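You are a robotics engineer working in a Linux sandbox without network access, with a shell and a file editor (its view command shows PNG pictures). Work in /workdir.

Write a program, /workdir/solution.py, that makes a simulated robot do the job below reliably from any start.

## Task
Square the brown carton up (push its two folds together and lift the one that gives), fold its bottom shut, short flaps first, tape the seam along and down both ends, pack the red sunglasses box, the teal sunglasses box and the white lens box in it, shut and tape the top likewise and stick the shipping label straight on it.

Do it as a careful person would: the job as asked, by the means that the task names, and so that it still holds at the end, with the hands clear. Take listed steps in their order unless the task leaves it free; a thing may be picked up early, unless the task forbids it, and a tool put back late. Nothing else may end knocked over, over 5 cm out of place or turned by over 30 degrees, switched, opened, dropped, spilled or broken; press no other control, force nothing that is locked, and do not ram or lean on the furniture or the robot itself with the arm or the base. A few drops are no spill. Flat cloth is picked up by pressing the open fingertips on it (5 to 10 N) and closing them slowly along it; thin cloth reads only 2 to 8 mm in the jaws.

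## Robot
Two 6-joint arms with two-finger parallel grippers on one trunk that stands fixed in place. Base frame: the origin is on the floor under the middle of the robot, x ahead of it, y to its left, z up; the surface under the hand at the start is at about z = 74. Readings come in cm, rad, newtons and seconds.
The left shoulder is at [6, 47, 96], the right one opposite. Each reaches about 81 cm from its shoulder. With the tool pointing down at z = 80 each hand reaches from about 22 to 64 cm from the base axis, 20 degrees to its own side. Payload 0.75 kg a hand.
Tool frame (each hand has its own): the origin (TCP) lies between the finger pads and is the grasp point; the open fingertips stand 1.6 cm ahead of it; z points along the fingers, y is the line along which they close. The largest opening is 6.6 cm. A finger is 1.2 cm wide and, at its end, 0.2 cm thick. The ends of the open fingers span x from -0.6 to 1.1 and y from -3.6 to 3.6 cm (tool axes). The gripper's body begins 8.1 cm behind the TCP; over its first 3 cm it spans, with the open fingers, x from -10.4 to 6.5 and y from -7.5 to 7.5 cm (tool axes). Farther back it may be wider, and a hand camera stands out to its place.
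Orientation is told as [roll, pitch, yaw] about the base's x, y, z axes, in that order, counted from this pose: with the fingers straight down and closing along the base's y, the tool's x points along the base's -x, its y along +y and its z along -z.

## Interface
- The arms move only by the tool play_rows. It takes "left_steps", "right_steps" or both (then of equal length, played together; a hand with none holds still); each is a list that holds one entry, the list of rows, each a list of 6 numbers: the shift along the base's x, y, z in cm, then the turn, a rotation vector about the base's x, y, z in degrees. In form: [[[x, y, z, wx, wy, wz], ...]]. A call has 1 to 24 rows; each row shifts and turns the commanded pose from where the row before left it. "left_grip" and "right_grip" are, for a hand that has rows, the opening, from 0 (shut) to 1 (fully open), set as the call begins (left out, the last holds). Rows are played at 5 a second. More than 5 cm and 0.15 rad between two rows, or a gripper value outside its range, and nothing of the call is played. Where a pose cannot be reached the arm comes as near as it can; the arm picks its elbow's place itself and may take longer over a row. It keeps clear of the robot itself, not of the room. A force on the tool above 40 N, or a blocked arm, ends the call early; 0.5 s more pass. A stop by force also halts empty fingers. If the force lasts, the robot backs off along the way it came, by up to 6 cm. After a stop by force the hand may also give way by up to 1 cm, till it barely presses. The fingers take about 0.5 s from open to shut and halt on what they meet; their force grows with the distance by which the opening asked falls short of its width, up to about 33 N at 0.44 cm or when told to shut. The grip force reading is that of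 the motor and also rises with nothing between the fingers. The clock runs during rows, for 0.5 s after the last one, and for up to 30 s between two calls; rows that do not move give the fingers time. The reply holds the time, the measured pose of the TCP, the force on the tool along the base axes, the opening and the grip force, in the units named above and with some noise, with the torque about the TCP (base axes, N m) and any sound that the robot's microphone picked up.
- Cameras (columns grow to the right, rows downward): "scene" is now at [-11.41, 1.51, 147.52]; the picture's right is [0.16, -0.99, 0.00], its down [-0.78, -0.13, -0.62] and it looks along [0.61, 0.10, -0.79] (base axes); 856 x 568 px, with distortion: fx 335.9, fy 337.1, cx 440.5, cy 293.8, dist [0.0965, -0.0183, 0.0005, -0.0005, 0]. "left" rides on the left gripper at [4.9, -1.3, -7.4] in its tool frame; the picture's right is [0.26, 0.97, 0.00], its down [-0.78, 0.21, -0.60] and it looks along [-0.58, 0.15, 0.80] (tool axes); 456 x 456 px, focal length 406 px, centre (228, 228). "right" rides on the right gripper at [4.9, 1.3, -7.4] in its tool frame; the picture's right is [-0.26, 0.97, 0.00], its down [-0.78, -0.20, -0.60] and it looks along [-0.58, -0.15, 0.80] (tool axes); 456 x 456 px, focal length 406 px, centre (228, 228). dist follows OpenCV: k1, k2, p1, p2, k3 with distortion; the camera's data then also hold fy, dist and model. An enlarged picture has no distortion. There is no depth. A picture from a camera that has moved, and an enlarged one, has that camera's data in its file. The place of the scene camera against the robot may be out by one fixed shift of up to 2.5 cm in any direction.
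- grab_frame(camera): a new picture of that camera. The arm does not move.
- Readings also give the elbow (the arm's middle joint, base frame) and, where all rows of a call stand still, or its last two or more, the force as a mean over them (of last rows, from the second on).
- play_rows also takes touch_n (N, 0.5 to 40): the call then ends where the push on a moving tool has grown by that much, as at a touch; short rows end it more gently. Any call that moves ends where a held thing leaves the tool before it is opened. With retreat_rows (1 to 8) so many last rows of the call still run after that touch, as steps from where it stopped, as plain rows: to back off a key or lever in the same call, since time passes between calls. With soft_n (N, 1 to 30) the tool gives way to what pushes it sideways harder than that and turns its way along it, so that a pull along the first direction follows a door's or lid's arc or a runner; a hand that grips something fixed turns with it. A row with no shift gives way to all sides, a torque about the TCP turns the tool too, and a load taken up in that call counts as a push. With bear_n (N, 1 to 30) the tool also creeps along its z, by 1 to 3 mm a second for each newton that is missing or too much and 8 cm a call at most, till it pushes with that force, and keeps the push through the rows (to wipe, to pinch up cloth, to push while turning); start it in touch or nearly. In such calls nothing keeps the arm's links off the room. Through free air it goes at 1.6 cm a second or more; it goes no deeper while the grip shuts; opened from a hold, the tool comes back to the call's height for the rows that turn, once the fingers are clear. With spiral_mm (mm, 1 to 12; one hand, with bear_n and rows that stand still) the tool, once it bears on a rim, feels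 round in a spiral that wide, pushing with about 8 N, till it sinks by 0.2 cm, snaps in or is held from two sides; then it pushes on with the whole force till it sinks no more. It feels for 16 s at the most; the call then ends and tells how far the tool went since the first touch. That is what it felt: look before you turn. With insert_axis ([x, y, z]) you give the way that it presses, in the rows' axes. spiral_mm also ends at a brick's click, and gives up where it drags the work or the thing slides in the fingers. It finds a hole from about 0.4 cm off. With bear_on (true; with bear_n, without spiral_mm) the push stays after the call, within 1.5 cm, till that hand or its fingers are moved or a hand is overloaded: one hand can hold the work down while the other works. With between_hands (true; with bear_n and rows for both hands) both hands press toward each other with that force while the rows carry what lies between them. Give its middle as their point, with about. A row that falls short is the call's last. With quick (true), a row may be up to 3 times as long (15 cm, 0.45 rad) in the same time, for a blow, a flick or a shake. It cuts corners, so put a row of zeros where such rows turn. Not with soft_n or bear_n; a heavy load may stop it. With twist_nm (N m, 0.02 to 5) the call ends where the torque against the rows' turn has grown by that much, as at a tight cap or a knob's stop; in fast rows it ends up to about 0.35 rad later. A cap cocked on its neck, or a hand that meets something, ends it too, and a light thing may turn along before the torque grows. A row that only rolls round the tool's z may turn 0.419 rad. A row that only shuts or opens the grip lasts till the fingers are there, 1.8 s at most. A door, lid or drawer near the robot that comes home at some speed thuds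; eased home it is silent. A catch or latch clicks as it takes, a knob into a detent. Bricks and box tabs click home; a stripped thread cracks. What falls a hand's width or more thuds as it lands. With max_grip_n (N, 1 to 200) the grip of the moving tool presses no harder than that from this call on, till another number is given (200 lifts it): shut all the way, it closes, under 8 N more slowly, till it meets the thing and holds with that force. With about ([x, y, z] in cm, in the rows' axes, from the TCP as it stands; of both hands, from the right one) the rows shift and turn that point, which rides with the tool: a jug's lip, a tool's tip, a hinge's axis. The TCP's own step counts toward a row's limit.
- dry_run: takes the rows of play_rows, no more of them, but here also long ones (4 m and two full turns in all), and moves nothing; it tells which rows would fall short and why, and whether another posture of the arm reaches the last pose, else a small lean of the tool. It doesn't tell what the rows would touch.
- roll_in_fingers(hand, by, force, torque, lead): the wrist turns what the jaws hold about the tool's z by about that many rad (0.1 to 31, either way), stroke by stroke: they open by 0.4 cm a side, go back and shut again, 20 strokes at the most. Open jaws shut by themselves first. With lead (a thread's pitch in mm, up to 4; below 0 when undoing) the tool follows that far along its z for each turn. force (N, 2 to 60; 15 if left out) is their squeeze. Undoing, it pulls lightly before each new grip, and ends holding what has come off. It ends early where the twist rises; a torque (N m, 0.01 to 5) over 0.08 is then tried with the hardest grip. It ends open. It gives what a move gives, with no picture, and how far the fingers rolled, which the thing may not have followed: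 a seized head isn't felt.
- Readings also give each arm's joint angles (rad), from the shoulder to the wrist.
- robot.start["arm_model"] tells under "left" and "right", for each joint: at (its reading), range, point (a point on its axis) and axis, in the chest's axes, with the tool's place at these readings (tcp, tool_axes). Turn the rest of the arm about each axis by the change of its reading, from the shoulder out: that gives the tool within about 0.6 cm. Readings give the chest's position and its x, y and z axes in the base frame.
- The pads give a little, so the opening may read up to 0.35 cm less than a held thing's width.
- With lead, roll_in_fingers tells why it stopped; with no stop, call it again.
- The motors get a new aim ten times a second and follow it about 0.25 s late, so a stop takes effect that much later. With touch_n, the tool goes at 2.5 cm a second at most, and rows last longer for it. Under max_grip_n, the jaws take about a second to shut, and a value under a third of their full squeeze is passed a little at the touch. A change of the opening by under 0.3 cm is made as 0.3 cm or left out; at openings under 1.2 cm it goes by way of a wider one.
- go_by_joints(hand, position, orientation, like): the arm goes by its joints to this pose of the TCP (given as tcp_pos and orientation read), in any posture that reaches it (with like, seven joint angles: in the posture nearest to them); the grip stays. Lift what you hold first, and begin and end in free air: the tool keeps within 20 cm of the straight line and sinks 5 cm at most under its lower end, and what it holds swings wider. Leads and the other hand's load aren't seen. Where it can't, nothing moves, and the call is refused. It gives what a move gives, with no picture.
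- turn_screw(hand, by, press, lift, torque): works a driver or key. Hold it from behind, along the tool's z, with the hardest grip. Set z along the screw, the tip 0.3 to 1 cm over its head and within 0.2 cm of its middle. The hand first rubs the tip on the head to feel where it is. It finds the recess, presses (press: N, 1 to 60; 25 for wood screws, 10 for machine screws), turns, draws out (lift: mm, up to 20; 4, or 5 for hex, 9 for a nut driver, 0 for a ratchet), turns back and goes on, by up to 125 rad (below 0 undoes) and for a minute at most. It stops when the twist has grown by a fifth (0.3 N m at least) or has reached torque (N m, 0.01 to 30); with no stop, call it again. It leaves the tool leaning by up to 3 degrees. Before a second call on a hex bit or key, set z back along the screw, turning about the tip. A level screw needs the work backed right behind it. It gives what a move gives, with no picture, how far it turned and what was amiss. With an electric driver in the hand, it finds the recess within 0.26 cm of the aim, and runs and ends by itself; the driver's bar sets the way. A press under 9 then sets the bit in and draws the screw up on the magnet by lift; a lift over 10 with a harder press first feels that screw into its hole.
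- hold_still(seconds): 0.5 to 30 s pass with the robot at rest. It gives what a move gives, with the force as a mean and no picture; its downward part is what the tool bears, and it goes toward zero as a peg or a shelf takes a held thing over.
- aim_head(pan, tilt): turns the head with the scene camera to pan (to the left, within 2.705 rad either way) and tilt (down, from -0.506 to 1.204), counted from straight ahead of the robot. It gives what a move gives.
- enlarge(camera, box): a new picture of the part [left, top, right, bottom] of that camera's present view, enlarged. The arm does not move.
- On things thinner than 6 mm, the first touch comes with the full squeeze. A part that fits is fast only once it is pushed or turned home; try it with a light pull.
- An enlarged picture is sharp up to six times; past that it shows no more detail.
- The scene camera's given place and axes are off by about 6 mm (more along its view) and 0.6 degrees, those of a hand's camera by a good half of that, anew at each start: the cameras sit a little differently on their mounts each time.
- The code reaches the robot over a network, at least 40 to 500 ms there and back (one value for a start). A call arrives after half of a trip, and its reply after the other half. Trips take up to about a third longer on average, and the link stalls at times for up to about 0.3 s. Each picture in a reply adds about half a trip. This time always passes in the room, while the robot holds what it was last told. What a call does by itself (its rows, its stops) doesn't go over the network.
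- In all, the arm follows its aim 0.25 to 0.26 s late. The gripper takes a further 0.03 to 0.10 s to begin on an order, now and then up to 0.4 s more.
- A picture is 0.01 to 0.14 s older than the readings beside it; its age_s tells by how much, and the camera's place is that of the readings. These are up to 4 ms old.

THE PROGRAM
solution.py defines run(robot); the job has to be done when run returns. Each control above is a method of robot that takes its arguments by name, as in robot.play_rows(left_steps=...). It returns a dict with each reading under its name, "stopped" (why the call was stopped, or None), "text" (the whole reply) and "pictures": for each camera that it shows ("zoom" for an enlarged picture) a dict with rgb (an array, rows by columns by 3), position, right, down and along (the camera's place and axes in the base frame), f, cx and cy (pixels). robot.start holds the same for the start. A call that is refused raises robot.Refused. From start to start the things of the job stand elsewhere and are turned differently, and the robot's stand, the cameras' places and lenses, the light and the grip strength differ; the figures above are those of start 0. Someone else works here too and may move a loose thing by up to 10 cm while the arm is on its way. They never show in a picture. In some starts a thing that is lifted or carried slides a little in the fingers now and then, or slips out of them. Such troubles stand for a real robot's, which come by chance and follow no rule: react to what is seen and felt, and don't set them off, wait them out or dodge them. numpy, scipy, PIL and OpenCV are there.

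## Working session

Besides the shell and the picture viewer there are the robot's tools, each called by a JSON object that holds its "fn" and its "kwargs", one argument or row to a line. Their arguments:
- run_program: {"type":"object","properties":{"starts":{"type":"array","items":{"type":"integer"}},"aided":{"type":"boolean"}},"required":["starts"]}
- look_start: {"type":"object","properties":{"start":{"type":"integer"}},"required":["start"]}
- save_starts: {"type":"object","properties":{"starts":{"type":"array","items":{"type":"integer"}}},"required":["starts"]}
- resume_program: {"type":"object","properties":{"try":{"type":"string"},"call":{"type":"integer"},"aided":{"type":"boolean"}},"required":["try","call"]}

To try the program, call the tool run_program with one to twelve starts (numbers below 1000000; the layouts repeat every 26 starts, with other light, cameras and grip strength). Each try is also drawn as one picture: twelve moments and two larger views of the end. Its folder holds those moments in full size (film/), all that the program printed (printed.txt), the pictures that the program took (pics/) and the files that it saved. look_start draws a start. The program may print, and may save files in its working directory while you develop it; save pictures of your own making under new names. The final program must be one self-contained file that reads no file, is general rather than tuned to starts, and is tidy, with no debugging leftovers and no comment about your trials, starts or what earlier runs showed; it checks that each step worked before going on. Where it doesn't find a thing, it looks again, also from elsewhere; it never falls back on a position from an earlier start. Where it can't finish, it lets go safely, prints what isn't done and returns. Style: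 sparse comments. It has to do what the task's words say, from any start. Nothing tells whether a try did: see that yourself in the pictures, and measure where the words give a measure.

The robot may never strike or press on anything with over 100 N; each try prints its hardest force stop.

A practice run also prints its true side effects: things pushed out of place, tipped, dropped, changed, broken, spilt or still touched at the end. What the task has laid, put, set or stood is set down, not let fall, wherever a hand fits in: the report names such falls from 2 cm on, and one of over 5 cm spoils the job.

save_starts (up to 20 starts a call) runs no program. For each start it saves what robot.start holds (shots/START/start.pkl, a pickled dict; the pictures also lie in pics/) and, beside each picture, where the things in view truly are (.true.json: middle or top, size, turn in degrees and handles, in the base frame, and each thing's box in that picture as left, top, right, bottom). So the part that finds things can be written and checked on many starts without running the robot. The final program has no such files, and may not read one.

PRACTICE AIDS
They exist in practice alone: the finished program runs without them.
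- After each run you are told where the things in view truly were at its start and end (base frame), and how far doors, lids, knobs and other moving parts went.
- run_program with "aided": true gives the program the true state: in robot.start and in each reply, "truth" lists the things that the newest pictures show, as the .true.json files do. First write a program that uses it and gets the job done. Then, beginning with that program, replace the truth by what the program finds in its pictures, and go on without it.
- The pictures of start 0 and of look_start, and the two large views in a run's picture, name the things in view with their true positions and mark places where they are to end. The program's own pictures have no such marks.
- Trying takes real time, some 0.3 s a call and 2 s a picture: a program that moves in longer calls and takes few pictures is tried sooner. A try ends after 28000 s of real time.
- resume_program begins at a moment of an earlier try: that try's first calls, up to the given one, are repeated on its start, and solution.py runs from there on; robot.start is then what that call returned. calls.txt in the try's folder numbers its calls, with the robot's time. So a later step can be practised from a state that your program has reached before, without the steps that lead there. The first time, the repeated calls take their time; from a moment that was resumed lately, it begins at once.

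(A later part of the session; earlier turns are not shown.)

```bash
cd /workdir && wc -l src/*.py dev/*.py && ls runs | tail -5
```

```text
  416 src/10_core.py
  169 src/20_things.py
  523 src/50_job.py
  139 src/60_tape.py
  139 src/base.py
   23 dev/gun.py
   13 dev/t1.py
   28 dev/t10.py
    7 dev/t11.py
   18 dev/t12.py
   17 dev/t2.py
    8 dev/t3.py
   32 dev/t4.py
   22 dev/t5.py
    9 dev/t6.py
   24 dev/t7.py
    8 dev/t8.py
   17 dev/t9.py
  184 dev/truth.py
 1796 total
068_start1
069_start1
070_start1
071_start1
072_start1
```

View /workdir/runs/072_start1/film/11_1308s.png

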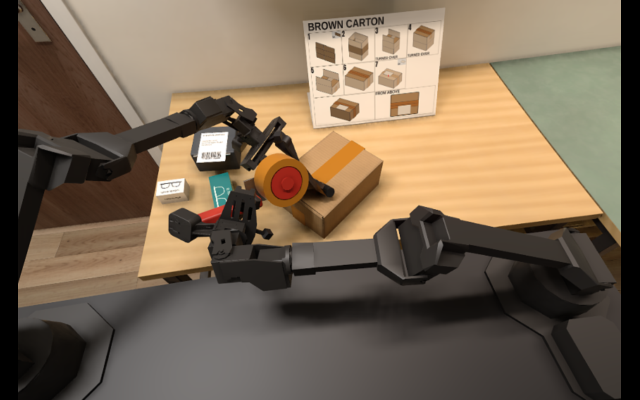

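```bash
cd /workdir && cat src/10_core.py src/20_things.py
```

```text
"""Squares up a carton, shuts and tapes it, packs it and labels it. Lengths are in cm, angles in degrees."""
from itertools import product

import cv2
import numpy as np
from scipy import ndimage
from scipy.optimize import least_squares, minimize
from scipy.spatial.transform import Rotation

TABLE = 74.0
EX, EY, EZ = np.eye(3)
DOWN = np.diag([-1.0, 1.0, -1.0])
SIDES = ("left", "right")
OPEN = 6.6


class Trouble(Exception):
    """A step did not work."""


class NoWay(Trouble):
    """An arm can't get there."""


class Slipped(Trouble):
    """What a hand held has left it."""


# ---------------------------------------------------------------- geometry

def vec(*v):
    return np.array(v, float)


def norm(v):
    return float(np.linalg.norm(v))


def unit(v):
    return np.asarray(v, float) / (norm(v) + 1e-12)


def sin(deg):
    return np.sin(np.radians(deg))


def cos(deg):
    return np.cos(np.radians(deg))


def spin(w):
    return cv2.Rodrigues(np.radians(np.asarray(w, float)))[0]


def turn(axis, deg):
    return spin(unit(axis) * deg)


def rotvec(R):
    return np.degrees(Rotation.from_matrix(R).as_rotvec())


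def wrap(a, period=360.0):
    return (a + period / 2) % period - period / 2


def heading(deg):
    return vec(cos(deg), sin(deg), 0)


def azimuth(v):
    return float(np.degrees(np.arctan2(v[1], v[0])))


def level(p, z):
    return vec(p[0], p[1], z)


def tool(z, y):
    """Tool axes with the fingers along z, closing as nearly as possible along y."""
    z = unit(z)
    y = unit(y - z * np.dot(y, z))
    return np.column_stack([np.cross(y, z), y, z])


def leaning(yaw, lean, roll=0.0):
    """Fingers down, leaning toward the heading yaw; without roll the hand camera is below."""
    return turn(EZ, yaw) @ turn(EY, -lean) @ DOWN @ turn(EZ, roll)


def tip(p, R):
    """The pose that puts the fingertips at p."""
    return p - 1.6 * R[:, 2], R


def shifted(pose, d):
    return pose[0] + d, pose[1]


def backed(pose, d):
    return shifted(pose, -d * pose[1][:, 2])


def between(path, cm=3.0, deg=6.0):
    yield path[0]
    for (p, R), (q, S) in zip(path, path[1:]):
        w = rotvec(S @ R.T)
        n = int(max(norm(q - p) / cm, norm(w) / deg)) + 1
        for t in np.arange(1, n + 1) / n:
            yield p + t * (q - p), spin(t * w) @ R


# ---------------------------------------------------------------- the arms

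SHOULDER = {"left": vec(6, 47, 96), "right": vec(6, -47, 96)}
UPPER, FORE, HAND, CRANK = 30.594, 30.0, 20.0, 11.31
LIMITS = np.array([[-175, 175], [-104, 70], [16, 178], [-175, 175], [-105, 126], [-175, 175]], float)
FLANGE = np.array([[0, 0, -1.0], [0, 1, 0], [1, 0, 0]])


def elbow(side, q):
    return SHOULDER[side] + UPPER * (heading(q[0]) * sin(q[1] + CRANK) + EZ * cos(q[1] + CRANK))


def forearm(q):
    return turn(EZ, q[0]) @ turn(EY, q[1] + q[2] - 90)


def reached(side, q):
    F = forearm(q)
    R = F @ turn(EX, q[3]) @ turn(EY, q[4]) @ turn(EX, q[5]) @ FLANGE.T
    return elbow(side, q) + FORE * F[:, 0] + HAND * R[:, 2], R


def postures(side, p, R):
    """The two elbow-up sets of joint angles of a pose, and the reach that is left."""
    w = p - HAND * R[:, 2] - SHOULDER[side]
    d = norm(w)
    bend = np.degrees(np.arccos(np.clip((d * d - UPPER ** 2 - FORE ** 2) / (2 * UPPER * FORE), -1, 1)))
    upper = np.degrees(np.arctan2(np.hypot(w[0], w[1]), w[2]) - np.arctan2(FORE * sin(bend), UPPER + FORE * cos(bend)))
    arm = [azimuth(w), upper - CRANK, bend + CRANK]
    M = forearm(arm).T @ R @ FLANGE
    a, b, c = np.degrees([np.arctan2(M[1, 0], -M[2, 0]), np.arccos(np.clip(M[0, 0], -1, 1)), np.arctan2(M[0, 1], M[0, 2])])
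    return [vec(*arm, a, b, c), vec(*arm, wrap(a + 180), -b, wrap(c + 180))], UPPER + FORE - d


def within(side, p, R):
    """The pose itself, or the nearest that the arm reaches."""
    w = p - HAND * R[:, 2] - SHOULDER[side]
    return p - unit(w) * max(0.0, norm(w) - UPPER - FORE + 0.5), R


def margin(side, path, q):
    """The least room that the joints keep along a path begun in the posture q, and the last posture."""
    least = 90.0
    for p, R in between(path):
        both, spare = postures(side, p, R)
        both = [q + wrap(c - q) for c in both]
        step = [np.abs(c - q)[3:].sum() for c in both]
        q = both[int(np.argmin(step))]
        least = min(least, (q - LIMITS[:, 0]).min(), (LIMITS[:, 1] - q).min(), 10 * (spare - 0.4), 110 - min(step), abs(q[4]))
    return least, q


def roomiest(side, path):
    """The most room that a path can be followed with, and the posture to begin it in."""
    return max(((margin(side, path, q)[0], q) for q in postures(side, *path[0])[0]), key=lambda m: m[0])


def arm_balls(side, p, R, gap=0.0, tips=False):
    """Hand and forearm as balls (x, y, z, radius); the last two centimetres of the fingers only with tips."""
    finger = [(0.3, 0.7)] * tips + [(3.2, 0.9), (5.3, 1.4), (7.6, 1.8)]
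    hand = [(-0.1 * d, k * (gap / 2 + 0.8 * r), 1.6 - d, r) for k in (-1, 1) for d, r in finger]
    hand += [(x, y, -9.8, 1.8) for x in (-0.7, 0.7) for y in (-5.7, -2.9, 0, 2.9, 5.7)]
    hand += [(x, y, -10.2, 2.0) for x in (-8.4, -5.4) for y in (-0.6, 0.6)]
    hand += [(4.9, -1.3 if side == "left" else 1.3, -8.0, 1.7), (0, 0, -13.5, 3.4), (0, 0, -17, 3.4), (0, 0, -20.5, 3.6)]
    balls = np.array(hand)
    balls[:, :3] = p + balls[:, :3] @ R.T
    fore = np.linspace(p - HAND * R[:, 2], elbow(side, postures(side, p, R)[0][0]), 6)[1:]
    return np.vstack([balls, np.c_[fore, np.full(5, 3.4)]])


def block(centre, axes, size):
    return np.asarray(centre, float), np.asarray(axes, float), np.asarray(size, float) / 2


STAND = [block((-13, 0, 41.7), np.eye(3), (60, 200, 83.4))] + [block(p - 6 * EZ, np.eye(3), (13, 13, 16)) for p in SHOULDER.values()]


def distance(points, box):
    centre, axes, half = box
    d = np.abs((points - centre) @ axes) - half
    return np.linalg.norm(np.maximum(d, 0), axis=-1) + np.minimum(d.max(-1), 0)


def clearance(balls, blocks, other=None):
    least = (balls[:, 2] - balls[:, 3]).min() - TABLE + 0.8
    for box in blocks:
        least = min(least, (distance(balls[:, :3], box) - balls[:, 3]).min())
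    if other is not None:
        apart = np.linalg.norm(balls[:, None, :3] - other[:, :3], axis=2) - balls[:, None, 3] - other[:, 3]
        least = min(least, apart.min() - 2.0)
    return least


def merit(side, path, blocks, gap=0.0, others=None, floor=-9.0):
    """How well a path suits an arm, up to 2: the lesser of its clearance and a tenth of its joints' room."""
    least = min(2.0, *(postures(side, p, R)[1] - 0.4 for p, R in path))
    for i, (p, R) in enumerate(path):
        if least < floor:
            return least
        other = None if others is None else others[min(i, len(others) - 1)]
        least = min(least, clearance(arm_balls(side, p, R, gap), blocks, other))
    return least if least < floor else min(least, roomiest(side, path)[0] / 10)


def choose(side, options, blocks, gap=0.0, others=None):
    """Of the options (cost, path, anything), the one whose merit exceeds its cost most; its merit comes first."""
    best, score = None, -np.inf
    for option in sorted(options, key=lambda o: o[0]):
        if 2.0 - option[0] <= score:
            break
        m = merit(side, option[1], blocks, gap, others, score + option[0])
        if m - option[0] > score:
            best, score = (m, *option[1:]), m - option[0]
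    return best


class Rig:
    """Moves the arms and keeps track of the poses that they were told to take."""

    def __init__(self, robot):
        self.robot, self.state = robot, robot.start
        self.aim, self.lost = {s: self.pose(s) for s in SIDES}, set()
        self.load = dict.fromkeys(SIDES, np.zeros((0, 4)))

    def pose(self, side):
        R = Rotation.from_euler("xyz", self.state[side + "_orientation"]).as_matrix() @ DOWN
        return vec(*self.state[side + "_tcp_pos"]), R

    def tip(self, side):
        p, R = self.pose(side)
        return p + 1.6 * R[:, 2]

    def force(self, side):
        return vec(*self.state[side + "_wrist_force"])

    def gap(self, side):
        return self.state[side + "_finger_gap"]

    def joints(self, side):
        q = np.degrees(np.delete(self.state[side + "_joint angles"], 2))
        return q * [-1, 1, 1, -1, 1, -1] if side == "left" else q

    def balls(self, side, pose=None, gap=None, tips=False):
        """An arm and what it holds, as it stands or at a pose."""
        p, R = pose or self.pose(side)
        load = np.c_[p + self.load[side][:, :3] @ R.T, self.load[side][:, 3]]
        return np.vstack([arm_balls(side, p, R, self.gap(side) if gap is None else gap, tips), load])

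    def move(self, paths, speed=12.0, turning=35.0, gaps=None, **options):
        """Follows a pose or a list of poses with each hand named. With touch_n it tells whether it was stopped."""
        paths = {s: p if isinstance(p, list) else [p] for s, p in paths.items()}
        rows, at = {s: [] for s in paths}, dict(self.aim)
        for k in range(max(map(len, paths.values()))):
            legs = {}
            for s, path in paths.items():
                p, R = within(s, *path[min(k, len(path) - 1)])
                legs[s], at[s] = np.r_[p - at[s][0], rotvec(R @ at[s][1].T)], (p, R)
            seconds = max(max(norm(d[:3]) / speed, norm(d[3:]) / turning) for d in legs.values())
            n = max(1, int(np.ceil(5 * seconds - 1e-6)))
            for s, d in legs.items():
                rows[s] += [(d / n).tolist()] * n
        for i in range(0, max(map(len, rows.values())), 24):
            call = {s + "_steps": [r[i:i + 24]] for s, r in rows.items()}
            call.update({s + "_grip": float(np.clip(g / OPEN, 0, 1)) for s, g in (gaps or {}).items()})
            self.state = self.robot.play_rows(**call, **options)
            stop, short = self.state["stopped"] or "", "out of reach" in self.state["text"]
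            if "as much as was asked" in stop and not short:
                for s in paths:
                    (p, R), (q, S) = self.aim[s], at[s]
                    t = (self.pose(s)[0] - p) @ (q - p) / (norm(q - p) ** 2 + 1e-9)
                    self.aim[s] = p + t * (q - p), spin(t * rotvec(S @ R.T)) @ R
                self.lost.update(paths)
                return True
            if stop or short:
                self.aim.update({s: self.pose(s) for s in paths})
                self.lost.update(paths)
                raise (Slipped if "left the tool" in stop else Trouble)(stop) if stop else NoWay("a pose is out of reach")
        self.aim = at
        if "bear_n" in options:
            self.aim.update({s: self.pose(s) for s in paths})
            self.lost.update(paths)
        return False

    def nudge(self, side, d, **options):
        return self.move({side: shifted(self.aim[side], d)}, **options)

    def grip(self, side, gap, **options):
        self.move({side: self.aim[side]}, gaps={side: gap}, **options)

    def wait(self, seconds):
        self.state = self.robot.hold_still(seconds=seconds)

    def settle(self, side, p):
        """Takes up the lag that the joints' friction leaves."""
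        lag = p - self.pose(side)[0]
        if norm(lag) > 0.15:
            self.nudge(side, lag * min(1.0, 1.5 / norm(lag)), speed=4)

    def touch(self, side, d, newtons=7):
        """Feels along d; friction can pass for a touch, so it takes two stops at one place. Gives the fingertips' place."""
        end, way, last = self.tip(side) + d, unit(d), None
        for _ in range(12):
            left = (end - self.tip(side)) @ way
            if left < 0.1:
                return None
            if self.nudge(side, (left + 0.6) * way, speed=2, touch_n=newtons):
                if last is not None and (self.tip(side) - last) @ way < 0.2:
                    break
                last = self.tip(side)
        return self.tip(side)

    def hop(self, side, q, halvings=3):
        p, R = reached(side, q)
        like = np.radians(np.insert(q * [-1, 1, 1, -1, 1, -1] if side == "left" else q, 2, 0))
        try:
            self.state = self.robot.go_by_joints(hand=side, position=p.tolist(), like=like.tolist(),
                                                 orientation=Rotation.from_matrix(R @ DOWN).as_euler("xyz").tolist())
        except self.robot.Refused as refusal:
            if not halvings:
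                raise Trouble(str(refusal))
            self.hop(side, (self.joints(side) + q) / 2, halvings - 1)
            return self.hop(side, q, halvings - 1)
        if self.state["stopped"]:
            self.aim[side] = self.pose(side)
            raise (Slipped if "left the tool" in self.state["stopped"] else Trouble)(self.state["stopped"])
        self.aim[side] = p, R
        self.lost.discard(side)

    def travel(self, side, path, blocks, gap=None):
        """Goes through free air to the first pose of a path, in a posture that can follow the whole of it."""
        for _ in range(2):
            try:
                return self.route(side, path, blocks, gap)
            except NoWay:
                q = self.joints(side)
                q[1:3] += max(0, 40 - q[2]) * vec(-0.6, 1)
                self.hop(side, np.clip(q, LIMITS[:, 0] + 8, LIMITS[:, 1] - 8))
        self.route(side, path, blocks, gap)

    def route(self, side, path, blocks, gap):
        other = self.balls(SIDES[side == "left"])

        def free(q):
            return clearance(self.balls(side, reached(side, q), gap, True), blocks, other)

        for _ in range(3):
            pose = self.pose(side)
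            ways = [2.5 * way for way in (0 * EZ, EZ, -pose[1][:, 2])]
            rooms = [clearance(self.balls(side, shifted(pose, 2 * way), None, True), blocks, other) for way in ways]
            if rooms[0] > 1.2 or max(rooms) < rooms[0] + 0.5:
                break
            self.nudge(side, ways[int(np.argmax(rooms))], speed=8)
        now = self.joints(side)
        room, goal = roomiest(side, path)
        for q in postures(side, *path[0])[0]:
            if q[4] * now[4] > 0 and margin(side, path, q)[0] >= min(room, 20):
                goal = q
        gap = self.gap(side) if gap is None else gap
        if gap < self.gap(side) - 0.3 or gap > self.gap(side) + 0.3 and free(now) > 1:
            self.grip(side, gap)

        def steps(a, b):
            return np.linspace(a, b, int(np.abs((b - a) * [1.6, 1.6, 1.4, 1, 1, 0.8]).max() / 7) + 2)[1:]

        def raised(q, yaw, reach):
            return np.r_[yaw, postures(side, SHOULDER[side] + vec(reach, 0, 12), DOWN)[0][0][1:3], q[3:]]

        def lifted(q, height):
            p, R = reached(side, q)
            both, spare = postures(side, p + height * EZ, R)
            return min((q + wrap(c - q) for c in both), key=lambda c: np.abs(c - q).sum())

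        routes = [[goal]] if goal[4] * now[4] > 0 else []
        for height in (4, 8) if routes else ():
            route = [lifted(now, height), lifted(goal, height), goal]
            routes += [route] * all((LIMITS[:, 0] + 3 < q).all() and (q < LIMITS[:, 1] - 3).all() for q in route)
        for reach in (42, 34, 26):
            up, down = raised(now, now[0], reach), raised(goal, goal[0], reach)
            if goal[4] * now[4] > 0:
                routes += [[down, goal], [up, goal], [up, down, goal]]
            routes += [[up, raised(now, now[0] / 3, reach), raised(goal, now[0] / 3, reach), down, goal]]
        needed = min(3.0, free(now) - 0.3, free(goal) - 0.3)
        scores = []
        for route in routes:
            scores.append(min(free(q) for a, b in zip([now] + route, route) for q in steps(a, b)))
            if scores[-1] >= needed:
                break
        if max(scores) < min(needed, 0):
            raise NoWay("no free way for the %s arm" % side)
        route, poses = routes[int(np.argmax(scores))], []
        pace = dict(speed=10, turning=20) if len(self.load[side]) else dict(speed=24, turning=42)
        for a, b in zip([now] + route, route):
            if a[4] * b[4] > 0 and min(abs(a[4]), abs(b[4])) > 12:
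                poses += [reached(side, q) for q in steps(a, b)]
                continue
            if poses:
                self.move({side: poses}, **pace)
            poses = []
            self.hop(side, b)
        self.move({side: poses + [path[0]]}, **pace)
        if gap > self.gap(side) + 0.3:
            self.grip(side, gap)
        if side in self.lost and free(goal) > 1.5:
            self.hop(side, goal)


# ---------------------------------------------------------------- the things

BOXES = {"red": (16, 5.4, 4.2), "teal": (16, 5.4, 4.2), "white": (7, 5, 4)}
FLAPS = [("short", -1), ("short", 1), ("long", -1), ("long", 1)]
SEAM = 140.0
FLAT = (41.4, 27.2, 1.3)
ON_FLAPS, ON_BOTTOM = TABLE + 13.6, TABLE + 5.46


class Item:
    """A thing that lies on the table."""

    def __init__(self, p, yaw, size):
        self.centre, self.yaw, self.size = level(p, TABLE + size[2] / 2), yaw, vec(*size)
        self.axes = turn(EZ, yaw)

    def at(self, *local):
        return self.centre + self.axes @ local

    def block(self, room=0.0):
        return block(self.centre, self.axes, self.size + vec(2 * room, 2 * room, 0))

    def blocks(self):
        return gun_blocks(self.centre, self.axes) if self.size[0] == GUN[0] else [self.block()]

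    def grasps(self, skew=False):
        """Ways to take a box by its long sides: (cost, pose in its own axes). Skew ones reach farther, but hold it less exactly."""
        skews = list(product((0, -10, 10, -20, 20), (0, -12, 12))) if skew else [(0, 0)]
        return [(abs(lean) / 50 + abs(aside) / 12 + abs(twist) / 15, tip(-0.2 * EZ, turn(EZ, twist) @ turn(EX, aside) @ leaning(flip, lean)))
                for flip in (0, 180) for lean in range(-50, 51, 10) for aside, twist in skews]

    def held(self, grasp, lift=0.0):
        return self.at(*grasp[0]) + lift * EZ, self.axes @ grasp[1]

    def balls(self, grasp):
        """The box as balls in the axes of the hand that holds it."""
        along = np.linspace(-1, 1, 5)[:, None] * EX * (self.size[0] / 2 - 2.4)
        return np.c_[(along - grasp[0]) @ grasp[1], np.full(5, 3.0)]

    def outline(self, room=0.0):
        x, y = self.size[:2] / 2 + room
        edge = [(t * x, k * y, 0) for t in np.linspace(-1, 1, 9) for k in (-1, 0, 1)]
        return self.centre + np.array(edge) @ self.axes.T


class Carton:
    """The tube of four walls: a runs along the long ones, b along the short ones and up to the flaps in work."""
    LONG, WIDE, WALL, FLAP, BOARD = 12.0, 8.5, 5.1, 8.5, 0.36

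    def __init__(self, middle, a, up=EZ, corner=90.0, flaps=None):
        self.middle, self.a, self.up, self.corner = middle, a, up, corner
        self.b, self.yaw = turn(up, corner) @ a, azimuth(a)
        self.flaps = flaps or dict.fromkeys(FLAPS, 0.0)

    @classmethod
    def lying(cls, foot, yaw, corner):
        """On a long wall, whose middle is at foot, with the bottom flaps toward the robot."""
        a = heading(yaw)
        return cls(level(foot, TABLE + cls.BOARD) + cls.WIDE * (cos(corner) * a + sin(corner) * EZ), a, heading(yaw - 90), corner)

    @property
    def foot(self):
        return level(self.middle - self.WIDE * self.b, TABLE)

    @property
    def axes(self):
        return np.column_stack([self.a, np.cross(self.up, self.a), self.up])

    @property
    def top(self):
        return self.middle + (self.WALL + self.BOARD) * self.up

    def hinge(self, kind, k):
        """The middle of a flap's crease, the way into the carton from there and half the crease."""
        if kind == "short":
            centre = self.middle + k * self.LONG * self.a + (self.WALL - self.BOARD) * self.up
            return centre, k * np.cross(self.up, self.b), self.WIDE * self.b
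        return self.middle + k * self.WIDE * self.b + self.WALL * self.up, -k * np.cross(self.up, self.a), self.LONG * self.a

    def on_flap(self, kind, k, angle, out, along=0.0):
        """A point on the outer face of a flap that is folded in by this angle."""
        H, u, half = self.hinge(kind, k)
        s, c = sin(angle), cos(angle)
        return H + along * unit(half) + out * (s * u + c * self.up) + self.BOARD * (s * self.up - c * u)

    def flap(self, kind, k, angle):
        H, u, half = self.hinge(kind, k)
        d = sin(angle) * u + cos(angle) * self.up
        axes = np.column_stack([unit(half), d, np.cross(unit(half), d)])
        return block(H + d * self.FLAP / 2, axes, (2 * norm(half), self.FLAP, 0.7))

    def walls(self):
        found = []
        for flap in FLAPS:
            H, u, half = self.hinge(*flap)
            height = 2 * self.WALL + self.FLAP
            found.append(block(H - self.up * height / 2, np.column_stack([unit(half), self.up, u]), (2 * norm(half), height, 0.7)))
        return found

    def blocks(self, *without):
        return self.walls() + [self.flap(*flap, angle) for flap, angle in self.flaps.items() if flap not in without]


GUN = (30.7, 12.5, 5.8)
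GUN_PARTS = [((-9.2, -1.7, 0), (12.4, 2.4, 3.4)), ((3.8, 1.0, 0), (10.6, 10.6, 5.8)), ((10, -3.6, 0), (10.8, 5.4, 5.8))]
GUN_BALLS = np.array([(x, -1.7, 0, 1.8) for x in (-14, -10)] + [(3.8 + 2.6 * cos(t), 1 + 2.6 * sin(t), 0, 3.2) for t in range(0, 360, 60)]
                     + [(x, y, z, 1.6) for x, y in ((7, -4.5), (10.5, -3.5), (13.8, -4.6)) for z in (-1.5, 1.5)])
ROLLER, ROLLER_RADIUS = vec(14.2, -5.1, 0), 1.15

# The gun's head sinks in the fingers until its handle rests against the hand.
GUN_GRIP, GUN_TAKEN, GUN_HELD = vec(-4.2, -1.7, -0.5), leaning(0, 37, 180), leaning(0, 49, 180)


def gun_blocks(centre, axes):
    return [block(centre + axes @ at, axes, size) for at, size in GUN_PARTS]


class Stroke:
    """Leads the gun's roller along a seam: x runs along it from its middle, y across it and z up."""
    END = Carton.LONG + Carton.BOARD + ROLLER_RADIUS

    def __init__(self, rig, carton):
        way = carton.a * np.sign(carton.a @ heading(SEAM))
        self.rig, self.origin, self.axes = rig, carton.top, np.column_stack([way, np.cross(EZ, way), EZ])
        self.aim, self.bias = vec(-self.END - 4, 0, 4, 100), np.zeros(3)

    def place(self, x, y, z):
        return self.origin + self.axes @ (x, y, z)

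    def pose(self, x, y, z, rise):
        A = self.axes @ np.array([[-cos(rise), -sin(rise), 0], [0, 0, 1], [-sin(rise), cos(rise), 0]])
        return self.place(x, y, z) + A @ (GUN_GRIP - ROLLER), A @ GUN_HELD

    def path(self):
        e = self.END
        return [self.pose(x, 0, z, rise) for x, z, rise in ((-e - 4, 4, 100), (-e, -6, 100), (-e, 1, 100), (-3, 1, 82), (3, 1, 66), (e, 1, 33), (e, -6, 33), (e, -6, 62))]

    def read(self):
        p, R = self.rig.pose("right")
        return (p + R @ GUN_HELD.T @ (ROLLER - GUN_GRIP) - self.origin) @ self.axes + self.bias

    def step(self, dx=0.0, dz=0.0, rise=None):
        """Shifts the roller, steering it back onto the seam, and tells where it has got to."""
        self.aim += dx, np.clip(-0.5 * self.read()[1], -0.5, 0.5), dz, 0 if rise is None else rise - self.aim[3]
        self.rig.move({"right": self.pose(*self.aim)}, speed=3, turning=12)
        return self.read()

    def press(self, way):
        """Goes on until an end wall holds the roller back, and tells where."""
        at = self.step(way * max(0.8, abs(self.read()[0]) - self.END - 2))
        for _ in range(12):
            last, at = at, self.step(0.6 * way)
            if way * (self.aim[0] - at[0]) > 1.3 and way * (at[0] - last[0]) < 0.35 and abs(at[0]) < self.END + 2.5:
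                note("wall", at, self.aim)
                return at[0]
        raise Trouble("the roller finds no wall")

    def climb(self, z, lean=0):
        """Rolls up or down to this height without passing it by much, leaning on the wall if told which way it lies."""
        at, start = self.read(), self.aim[0]
        way = np.sign(z - at[2])
        for _ in range(16):
            if way * (z - at[2]) > 0.1:
                x = np.clip(at[0] + 1.5 * lean, start - 1.5, start + 1.5) if lean else start
                at = self.step(x - self.aim[0], way * np.clip(0.6 * abs(z - at[2]), 0.5, 1.5))
        note("climbed", at, self.aim)
        return at
```

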